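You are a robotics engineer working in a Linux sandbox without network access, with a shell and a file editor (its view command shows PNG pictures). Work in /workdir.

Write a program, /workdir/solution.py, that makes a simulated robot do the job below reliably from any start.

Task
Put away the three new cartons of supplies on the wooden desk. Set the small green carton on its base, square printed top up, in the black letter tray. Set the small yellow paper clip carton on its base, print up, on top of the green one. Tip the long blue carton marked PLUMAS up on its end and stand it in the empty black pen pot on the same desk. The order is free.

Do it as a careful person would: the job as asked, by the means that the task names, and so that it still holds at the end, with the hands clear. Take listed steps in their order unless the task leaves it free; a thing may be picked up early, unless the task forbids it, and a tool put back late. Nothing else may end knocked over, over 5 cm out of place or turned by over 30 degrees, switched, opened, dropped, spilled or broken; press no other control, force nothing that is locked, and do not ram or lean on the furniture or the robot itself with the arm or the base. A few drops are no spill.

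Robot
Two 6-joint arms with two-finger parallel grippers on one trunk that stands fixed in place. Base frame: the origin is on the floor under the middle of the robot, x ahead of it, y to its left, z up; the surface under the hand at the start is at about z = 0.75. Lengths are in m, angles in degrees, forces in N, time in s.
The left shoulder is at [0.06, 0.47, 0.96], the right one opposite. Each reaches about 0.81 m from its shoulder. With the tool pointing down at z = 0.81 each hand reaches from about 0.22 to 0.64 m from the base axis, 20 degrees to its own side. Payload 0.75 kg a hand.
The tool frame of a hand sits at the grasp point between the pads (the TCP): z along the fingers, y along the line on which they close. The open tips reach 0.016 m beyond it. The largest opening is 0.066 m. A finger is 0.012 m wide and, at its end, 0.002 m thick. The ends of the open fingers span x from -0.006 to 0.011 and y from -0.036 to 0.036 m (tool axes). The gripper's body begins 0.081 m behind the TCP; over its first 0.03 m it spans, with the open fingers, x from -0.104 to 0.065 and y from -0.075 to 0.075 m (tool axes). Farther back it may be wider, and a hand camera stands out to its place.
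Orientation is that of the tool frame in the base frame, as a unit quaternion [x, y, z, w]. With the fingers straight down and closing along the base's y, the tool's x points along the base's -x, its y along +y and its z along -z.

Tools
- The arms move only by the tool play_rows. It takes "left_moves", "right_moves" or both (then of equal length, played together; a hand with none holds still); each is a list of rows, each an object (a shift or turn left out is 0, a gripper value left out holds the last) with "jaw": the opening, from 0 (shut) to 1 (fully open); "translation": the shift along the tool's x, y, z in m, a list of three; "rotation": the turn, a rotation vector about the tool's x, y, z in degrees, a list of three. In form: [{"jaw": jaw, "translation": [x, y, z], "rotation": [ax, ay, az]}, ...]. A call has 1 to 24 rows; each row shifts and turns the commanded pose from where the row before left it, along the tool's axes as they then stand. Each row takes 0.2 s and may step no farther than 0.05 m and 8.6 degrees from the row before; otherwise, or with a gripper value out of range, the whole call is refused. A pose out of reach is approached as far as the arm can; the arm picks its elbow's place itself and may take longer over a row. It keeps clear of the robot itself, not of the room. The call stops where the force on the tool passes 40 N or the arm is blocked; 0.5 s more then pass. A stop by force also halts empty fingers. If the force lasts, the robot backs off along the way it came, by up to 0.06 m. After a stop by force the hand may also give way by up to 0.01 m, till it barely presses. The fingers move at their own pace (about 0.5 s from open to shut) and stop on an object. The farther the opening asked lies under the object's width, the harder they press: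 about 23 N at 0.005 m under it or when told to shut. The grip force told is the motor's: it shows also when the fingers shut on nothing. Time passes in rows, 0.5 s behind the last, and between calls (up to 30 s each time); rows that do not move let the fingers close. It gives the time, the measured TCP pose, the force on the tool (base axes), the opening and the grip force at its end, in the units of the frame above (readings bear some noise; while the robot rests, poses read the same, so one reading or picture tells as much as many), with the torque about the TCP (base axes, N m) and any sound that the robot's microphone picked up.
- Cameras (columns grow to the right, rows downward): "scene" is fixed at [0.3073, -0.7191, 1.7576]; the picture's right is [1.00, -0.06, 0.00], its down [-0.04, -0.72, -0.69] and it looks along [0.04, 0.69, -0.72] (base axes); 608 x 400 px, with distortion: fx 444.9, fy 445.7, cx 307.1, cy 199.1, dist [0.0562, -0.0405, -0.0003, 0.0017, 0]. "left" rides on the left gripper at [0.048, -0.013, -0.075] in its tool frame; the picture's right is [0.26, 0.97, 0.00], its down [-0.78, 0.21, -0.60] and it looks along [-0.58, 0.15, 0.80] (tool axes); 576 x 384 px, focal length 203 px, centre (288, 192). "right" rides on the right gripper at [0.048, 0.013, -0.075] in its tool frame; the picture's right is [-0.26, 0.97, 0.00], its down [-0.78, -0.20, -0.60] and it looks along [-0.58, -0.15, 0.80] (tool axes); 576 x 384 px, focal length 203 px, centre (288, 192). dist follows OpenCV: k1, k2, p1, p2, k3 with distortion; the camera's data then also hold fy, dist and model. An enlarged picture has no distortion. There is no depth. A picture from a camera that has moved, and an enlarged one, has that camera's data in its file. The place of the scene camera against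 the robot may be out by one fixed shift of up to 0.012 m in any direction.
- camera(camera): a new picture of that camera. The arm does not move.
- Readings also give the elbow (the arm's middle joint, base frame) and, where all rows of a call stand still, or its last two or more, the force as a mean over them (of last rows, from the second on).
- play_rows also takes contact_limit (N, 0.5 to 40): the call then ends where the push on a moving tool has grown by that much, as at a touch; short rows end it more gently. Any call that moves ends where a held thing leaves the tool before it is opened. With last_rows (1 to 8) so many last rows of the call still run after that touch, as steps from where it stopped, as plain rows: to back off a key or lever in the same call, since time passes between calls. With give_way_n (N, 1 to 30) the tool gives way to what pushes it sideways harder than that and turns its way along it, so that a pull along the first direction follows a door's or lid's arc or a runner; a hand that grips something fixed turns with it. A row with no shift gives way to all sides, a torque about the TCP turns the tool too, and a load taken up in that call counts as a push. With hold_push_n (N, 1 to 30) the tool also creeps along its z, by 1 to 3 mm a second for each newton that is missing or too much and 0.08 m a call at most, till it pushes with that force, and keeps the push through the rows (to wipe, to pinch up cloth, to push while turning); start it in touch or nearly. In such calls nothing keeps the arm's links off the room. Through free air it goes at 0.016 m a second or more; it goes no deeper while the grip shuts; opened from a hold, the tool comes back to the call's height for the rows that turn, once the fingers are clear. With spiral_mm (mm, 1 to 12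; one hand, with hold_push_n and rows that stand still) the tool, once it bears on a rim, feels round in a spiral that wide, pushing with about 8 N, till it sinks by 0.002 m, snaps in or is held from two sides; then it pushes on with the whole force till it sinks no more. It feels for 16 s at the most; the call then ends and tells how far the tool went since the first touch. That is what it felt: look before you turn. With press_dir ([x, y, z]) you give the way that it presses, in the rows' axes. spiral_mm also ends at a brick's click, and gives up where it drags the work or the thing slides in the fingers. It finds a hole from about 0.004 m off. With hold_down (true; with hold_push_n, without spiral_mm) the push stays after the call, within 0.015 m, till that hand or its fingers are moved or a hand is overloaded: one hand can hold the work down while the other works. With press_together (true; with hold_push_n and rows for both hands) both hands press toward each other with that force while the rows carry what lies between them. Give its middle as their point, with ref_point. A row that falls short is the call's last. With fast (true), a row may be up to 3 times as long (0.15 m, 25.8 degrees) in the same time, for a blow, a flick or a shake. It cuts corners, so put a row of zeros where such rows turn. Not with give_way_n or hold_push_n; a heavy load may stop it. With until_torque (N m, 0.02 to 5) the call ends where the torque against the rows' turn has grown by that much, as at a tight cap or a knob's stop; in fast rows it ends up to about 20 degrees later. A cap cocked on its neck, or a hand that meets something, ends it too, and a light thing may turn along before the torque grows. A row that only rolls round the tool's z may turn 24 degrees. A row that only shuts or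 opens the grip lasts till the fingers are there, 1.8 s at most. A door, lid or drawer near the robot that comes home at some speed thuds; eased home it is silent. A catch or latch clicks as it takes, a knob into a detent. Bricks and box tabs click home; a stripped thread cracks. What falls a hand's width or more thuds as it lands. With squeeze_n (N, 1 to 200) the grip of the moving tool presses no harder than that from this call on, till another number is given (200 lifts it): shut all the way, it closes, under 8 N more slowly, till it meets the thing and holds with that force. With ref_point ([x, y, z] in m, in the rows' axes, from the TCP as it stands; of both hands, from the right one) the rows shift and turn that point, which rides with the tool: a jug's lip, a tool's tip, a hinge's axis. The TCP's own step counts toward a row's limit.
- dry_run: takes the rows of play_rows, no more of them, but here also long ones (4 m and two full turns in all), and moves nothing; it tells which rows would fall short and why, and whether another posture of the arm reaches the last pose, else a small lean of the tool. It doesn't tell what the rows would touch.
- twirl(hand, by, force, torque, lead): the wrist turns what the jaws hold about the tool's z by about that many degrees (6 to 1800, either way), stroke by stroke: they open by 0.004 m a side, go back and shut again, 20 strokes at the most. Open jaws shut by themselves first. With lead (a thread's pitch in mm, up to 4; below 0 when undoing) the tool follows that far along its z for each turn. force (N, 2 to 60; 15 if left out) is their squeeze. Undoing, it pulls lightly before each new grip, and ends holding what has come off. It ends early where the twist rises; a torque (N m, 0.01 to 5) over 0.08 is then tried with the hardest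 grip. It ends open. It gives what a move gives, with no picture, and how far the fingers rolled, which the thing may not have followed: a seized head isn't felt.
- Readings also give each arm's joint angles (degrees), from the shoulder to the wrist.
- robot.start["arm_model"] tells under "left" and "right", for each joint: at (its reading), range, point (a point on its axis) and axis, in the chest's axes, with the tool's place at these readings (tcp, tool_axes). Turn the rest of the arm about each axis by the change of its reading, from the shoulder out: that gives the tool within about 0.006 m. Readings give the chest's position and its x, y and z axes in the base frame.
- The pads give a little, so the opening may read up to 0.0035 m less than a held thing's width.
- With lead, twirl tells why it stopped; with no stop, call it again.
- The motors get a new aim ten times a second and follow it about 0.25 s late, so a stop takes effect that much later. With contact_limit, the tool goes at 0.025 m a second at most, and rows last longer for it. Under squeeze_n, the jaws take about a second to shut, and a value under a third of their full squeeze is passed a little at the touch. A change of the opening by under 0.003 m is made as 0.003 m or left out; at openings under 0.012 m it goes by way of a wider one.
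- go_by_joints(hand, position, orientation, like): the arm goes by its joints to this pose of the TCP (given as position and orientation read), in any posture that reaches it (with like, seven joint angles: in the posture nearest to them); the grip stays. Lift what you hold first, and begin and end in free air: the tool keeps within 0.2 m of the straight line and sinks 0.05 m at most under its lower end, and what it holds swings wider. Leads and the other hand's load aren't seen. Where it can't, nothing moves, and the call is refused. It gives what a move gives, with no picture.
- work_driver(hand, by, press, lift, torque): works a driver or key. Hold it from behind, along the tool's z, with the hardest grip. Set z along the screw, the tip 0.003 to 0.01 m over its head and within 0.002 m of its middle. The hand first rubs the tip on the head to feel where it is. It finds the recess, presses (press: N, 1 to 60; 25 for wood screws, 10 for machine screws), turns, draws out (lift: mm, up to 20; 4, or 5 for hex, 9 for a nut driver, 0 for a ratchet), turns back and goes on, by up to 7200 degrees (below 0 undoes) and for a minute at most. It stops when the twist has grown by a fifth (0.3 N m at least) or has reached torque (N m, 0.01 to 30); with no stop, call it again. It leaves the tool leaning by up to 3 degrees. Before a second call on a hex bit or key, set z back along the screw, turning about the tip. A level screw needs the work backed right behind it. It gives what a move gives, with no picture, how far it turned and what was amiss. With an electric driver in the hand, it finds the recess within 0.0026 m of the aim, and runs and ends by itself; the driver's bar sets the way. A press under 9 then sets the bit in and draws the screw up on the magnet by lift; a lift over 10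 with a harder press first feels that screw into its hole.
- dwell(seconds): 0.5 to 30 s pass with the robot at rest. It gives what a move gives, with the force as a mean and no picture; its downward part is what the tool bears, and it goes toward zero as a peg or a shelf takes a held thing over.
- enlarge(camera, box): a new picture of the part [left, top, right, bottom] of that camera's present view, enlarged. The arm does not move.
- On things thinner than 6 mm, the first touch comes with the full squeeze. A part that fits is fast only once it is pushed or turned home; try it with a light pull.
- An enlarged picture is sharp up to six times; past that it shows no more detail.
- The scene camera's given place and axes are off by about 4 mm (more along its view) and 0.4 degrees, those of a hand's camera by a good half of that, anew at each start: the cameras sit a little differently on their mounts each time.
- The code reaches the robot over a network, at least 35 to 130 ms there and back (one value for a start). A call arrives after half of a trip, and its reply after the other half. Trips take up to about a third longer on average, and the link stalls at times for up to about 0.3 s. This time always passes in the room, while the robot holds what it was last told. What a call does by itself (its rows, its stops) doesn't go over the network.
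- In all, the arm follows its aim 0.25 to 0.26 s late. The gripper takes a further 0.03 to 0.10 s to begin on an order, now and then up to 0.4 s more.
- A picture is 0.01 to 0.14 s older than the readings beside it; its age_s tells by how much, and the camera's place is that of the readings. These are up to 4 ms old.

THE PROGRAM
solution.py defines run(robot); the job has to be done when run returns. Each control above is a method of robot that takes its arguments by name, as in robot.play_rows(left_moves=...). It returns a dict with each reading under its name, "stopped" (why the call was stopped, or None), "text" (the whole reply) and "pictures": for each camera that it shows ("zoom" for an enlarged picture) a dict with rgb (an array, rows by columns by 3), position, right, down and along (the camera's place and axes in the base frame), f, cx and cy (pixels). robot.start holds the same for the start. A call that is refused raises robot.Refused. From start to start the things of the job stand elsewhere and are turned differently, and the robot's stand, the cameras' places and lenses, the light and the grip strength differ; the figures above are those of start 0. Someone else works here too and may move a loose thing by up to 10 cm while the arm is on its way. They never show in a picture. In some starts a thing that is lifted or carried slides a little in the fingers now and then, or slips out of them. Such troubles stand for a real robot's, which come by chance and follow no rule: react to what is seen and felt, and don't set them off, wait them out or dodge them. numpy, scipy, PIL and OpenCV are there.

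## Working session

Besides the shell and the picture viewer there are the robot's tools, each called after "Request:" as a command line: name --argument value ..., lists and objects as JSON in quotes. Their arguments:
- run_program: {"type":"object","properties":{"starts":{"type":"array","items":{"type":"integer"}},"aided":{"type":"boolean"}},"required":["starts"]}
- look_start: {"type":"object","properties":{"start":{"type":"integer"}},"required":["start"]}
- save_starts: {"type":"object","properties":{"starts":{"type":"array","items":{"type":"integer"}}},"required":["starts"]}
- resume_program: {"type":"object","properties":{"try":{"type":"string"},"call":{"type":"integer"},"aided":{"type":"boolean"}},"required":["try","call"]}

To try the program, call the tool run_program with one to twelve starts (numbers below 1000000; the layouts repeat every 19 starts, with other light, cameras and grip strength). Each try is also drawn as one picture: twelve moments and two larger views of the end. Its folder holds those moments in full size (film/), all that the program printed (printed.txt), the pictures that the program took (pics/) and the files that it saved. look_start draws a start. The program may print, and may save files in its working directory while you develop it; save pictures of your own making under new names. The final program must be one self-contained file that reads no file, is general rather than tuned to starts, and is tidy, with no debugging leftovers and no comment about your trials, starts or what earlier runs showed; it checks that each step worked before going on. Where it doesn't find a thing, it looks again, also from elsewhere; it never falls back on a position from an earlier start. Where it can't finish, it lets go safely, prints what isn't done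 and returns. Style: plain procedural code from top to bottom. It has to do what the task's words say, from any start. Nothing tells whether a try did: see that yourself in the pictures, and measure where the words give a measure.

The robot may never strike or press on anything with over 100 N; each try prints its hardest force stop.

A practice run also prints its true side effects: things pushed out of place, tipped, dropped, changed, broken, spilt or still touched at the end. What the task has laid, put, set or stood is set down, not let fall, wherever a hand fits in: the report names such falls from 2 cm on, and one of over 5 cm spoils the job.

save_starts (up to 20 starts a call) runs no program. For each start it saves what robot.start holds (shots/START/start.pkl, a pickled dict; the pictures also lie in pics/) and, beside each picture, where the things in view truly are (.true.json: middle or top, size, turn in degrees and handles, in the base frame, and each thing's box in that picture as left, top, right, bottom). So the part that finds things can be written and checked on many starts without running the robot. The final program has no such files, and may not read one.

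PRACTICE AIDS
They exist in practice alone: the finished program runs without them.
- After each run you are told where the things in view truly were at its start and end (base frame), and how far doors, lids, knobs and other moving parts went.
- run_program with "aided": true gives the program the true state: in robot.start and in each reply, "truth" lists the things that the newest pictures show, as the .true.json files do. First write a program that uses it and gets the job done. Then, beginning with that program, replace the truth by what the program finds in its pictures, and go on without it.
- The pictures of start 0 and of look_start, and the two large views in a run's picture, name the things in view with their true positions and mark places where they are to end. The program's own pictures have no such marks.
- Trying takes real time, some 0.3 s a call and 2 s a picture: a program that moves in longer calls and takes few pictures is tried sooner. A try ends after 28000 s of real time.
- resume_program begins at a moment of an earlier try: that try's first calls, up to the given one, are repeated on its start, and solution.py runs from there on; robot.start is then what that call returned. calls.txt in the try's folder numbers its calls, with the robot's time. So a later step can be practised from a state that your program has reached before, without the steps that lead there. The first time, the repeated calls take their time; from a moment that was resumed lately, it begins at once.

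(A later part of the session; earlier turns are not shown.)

View /workdir/m.png

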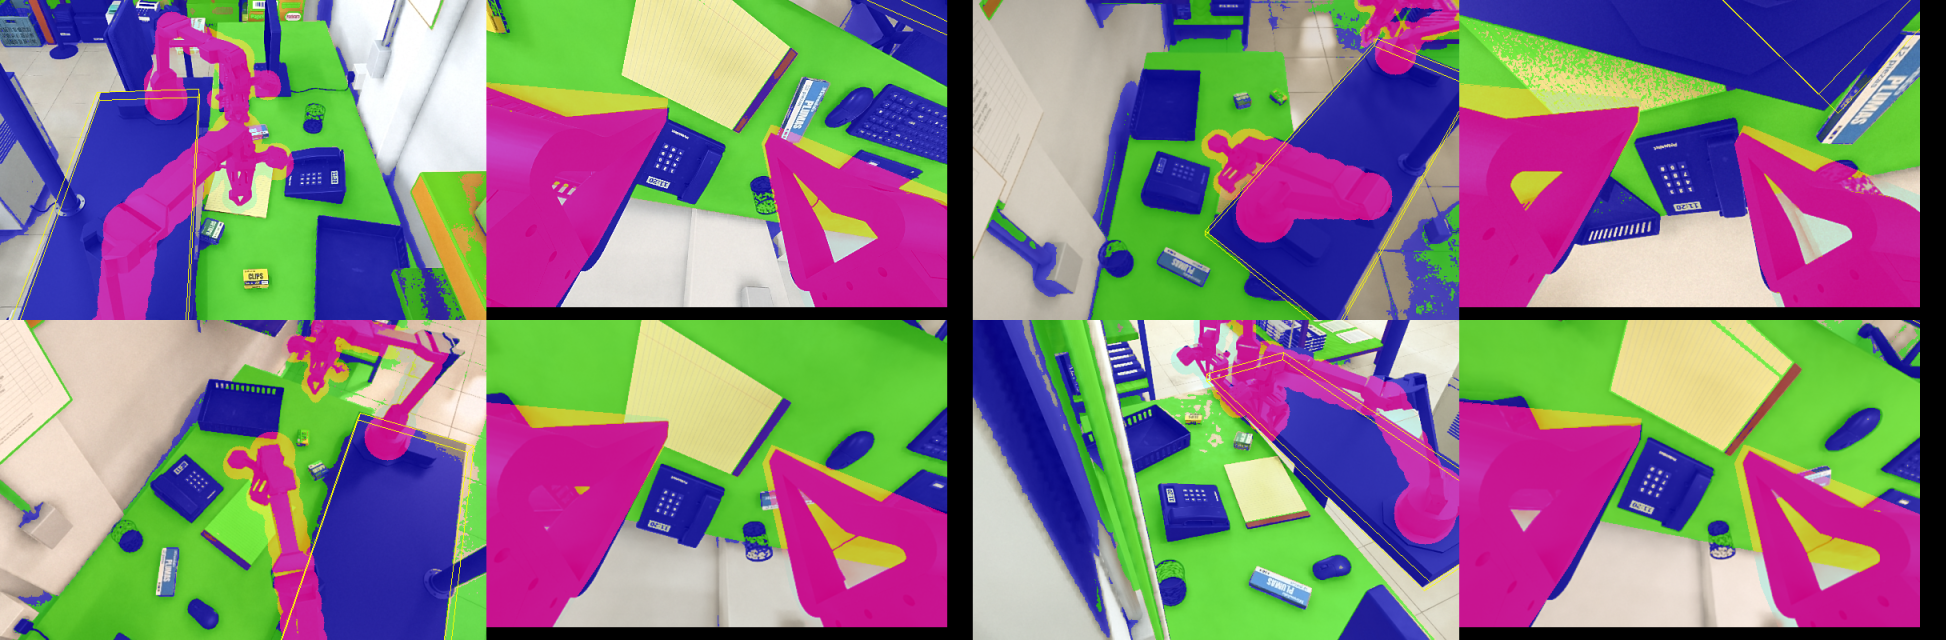

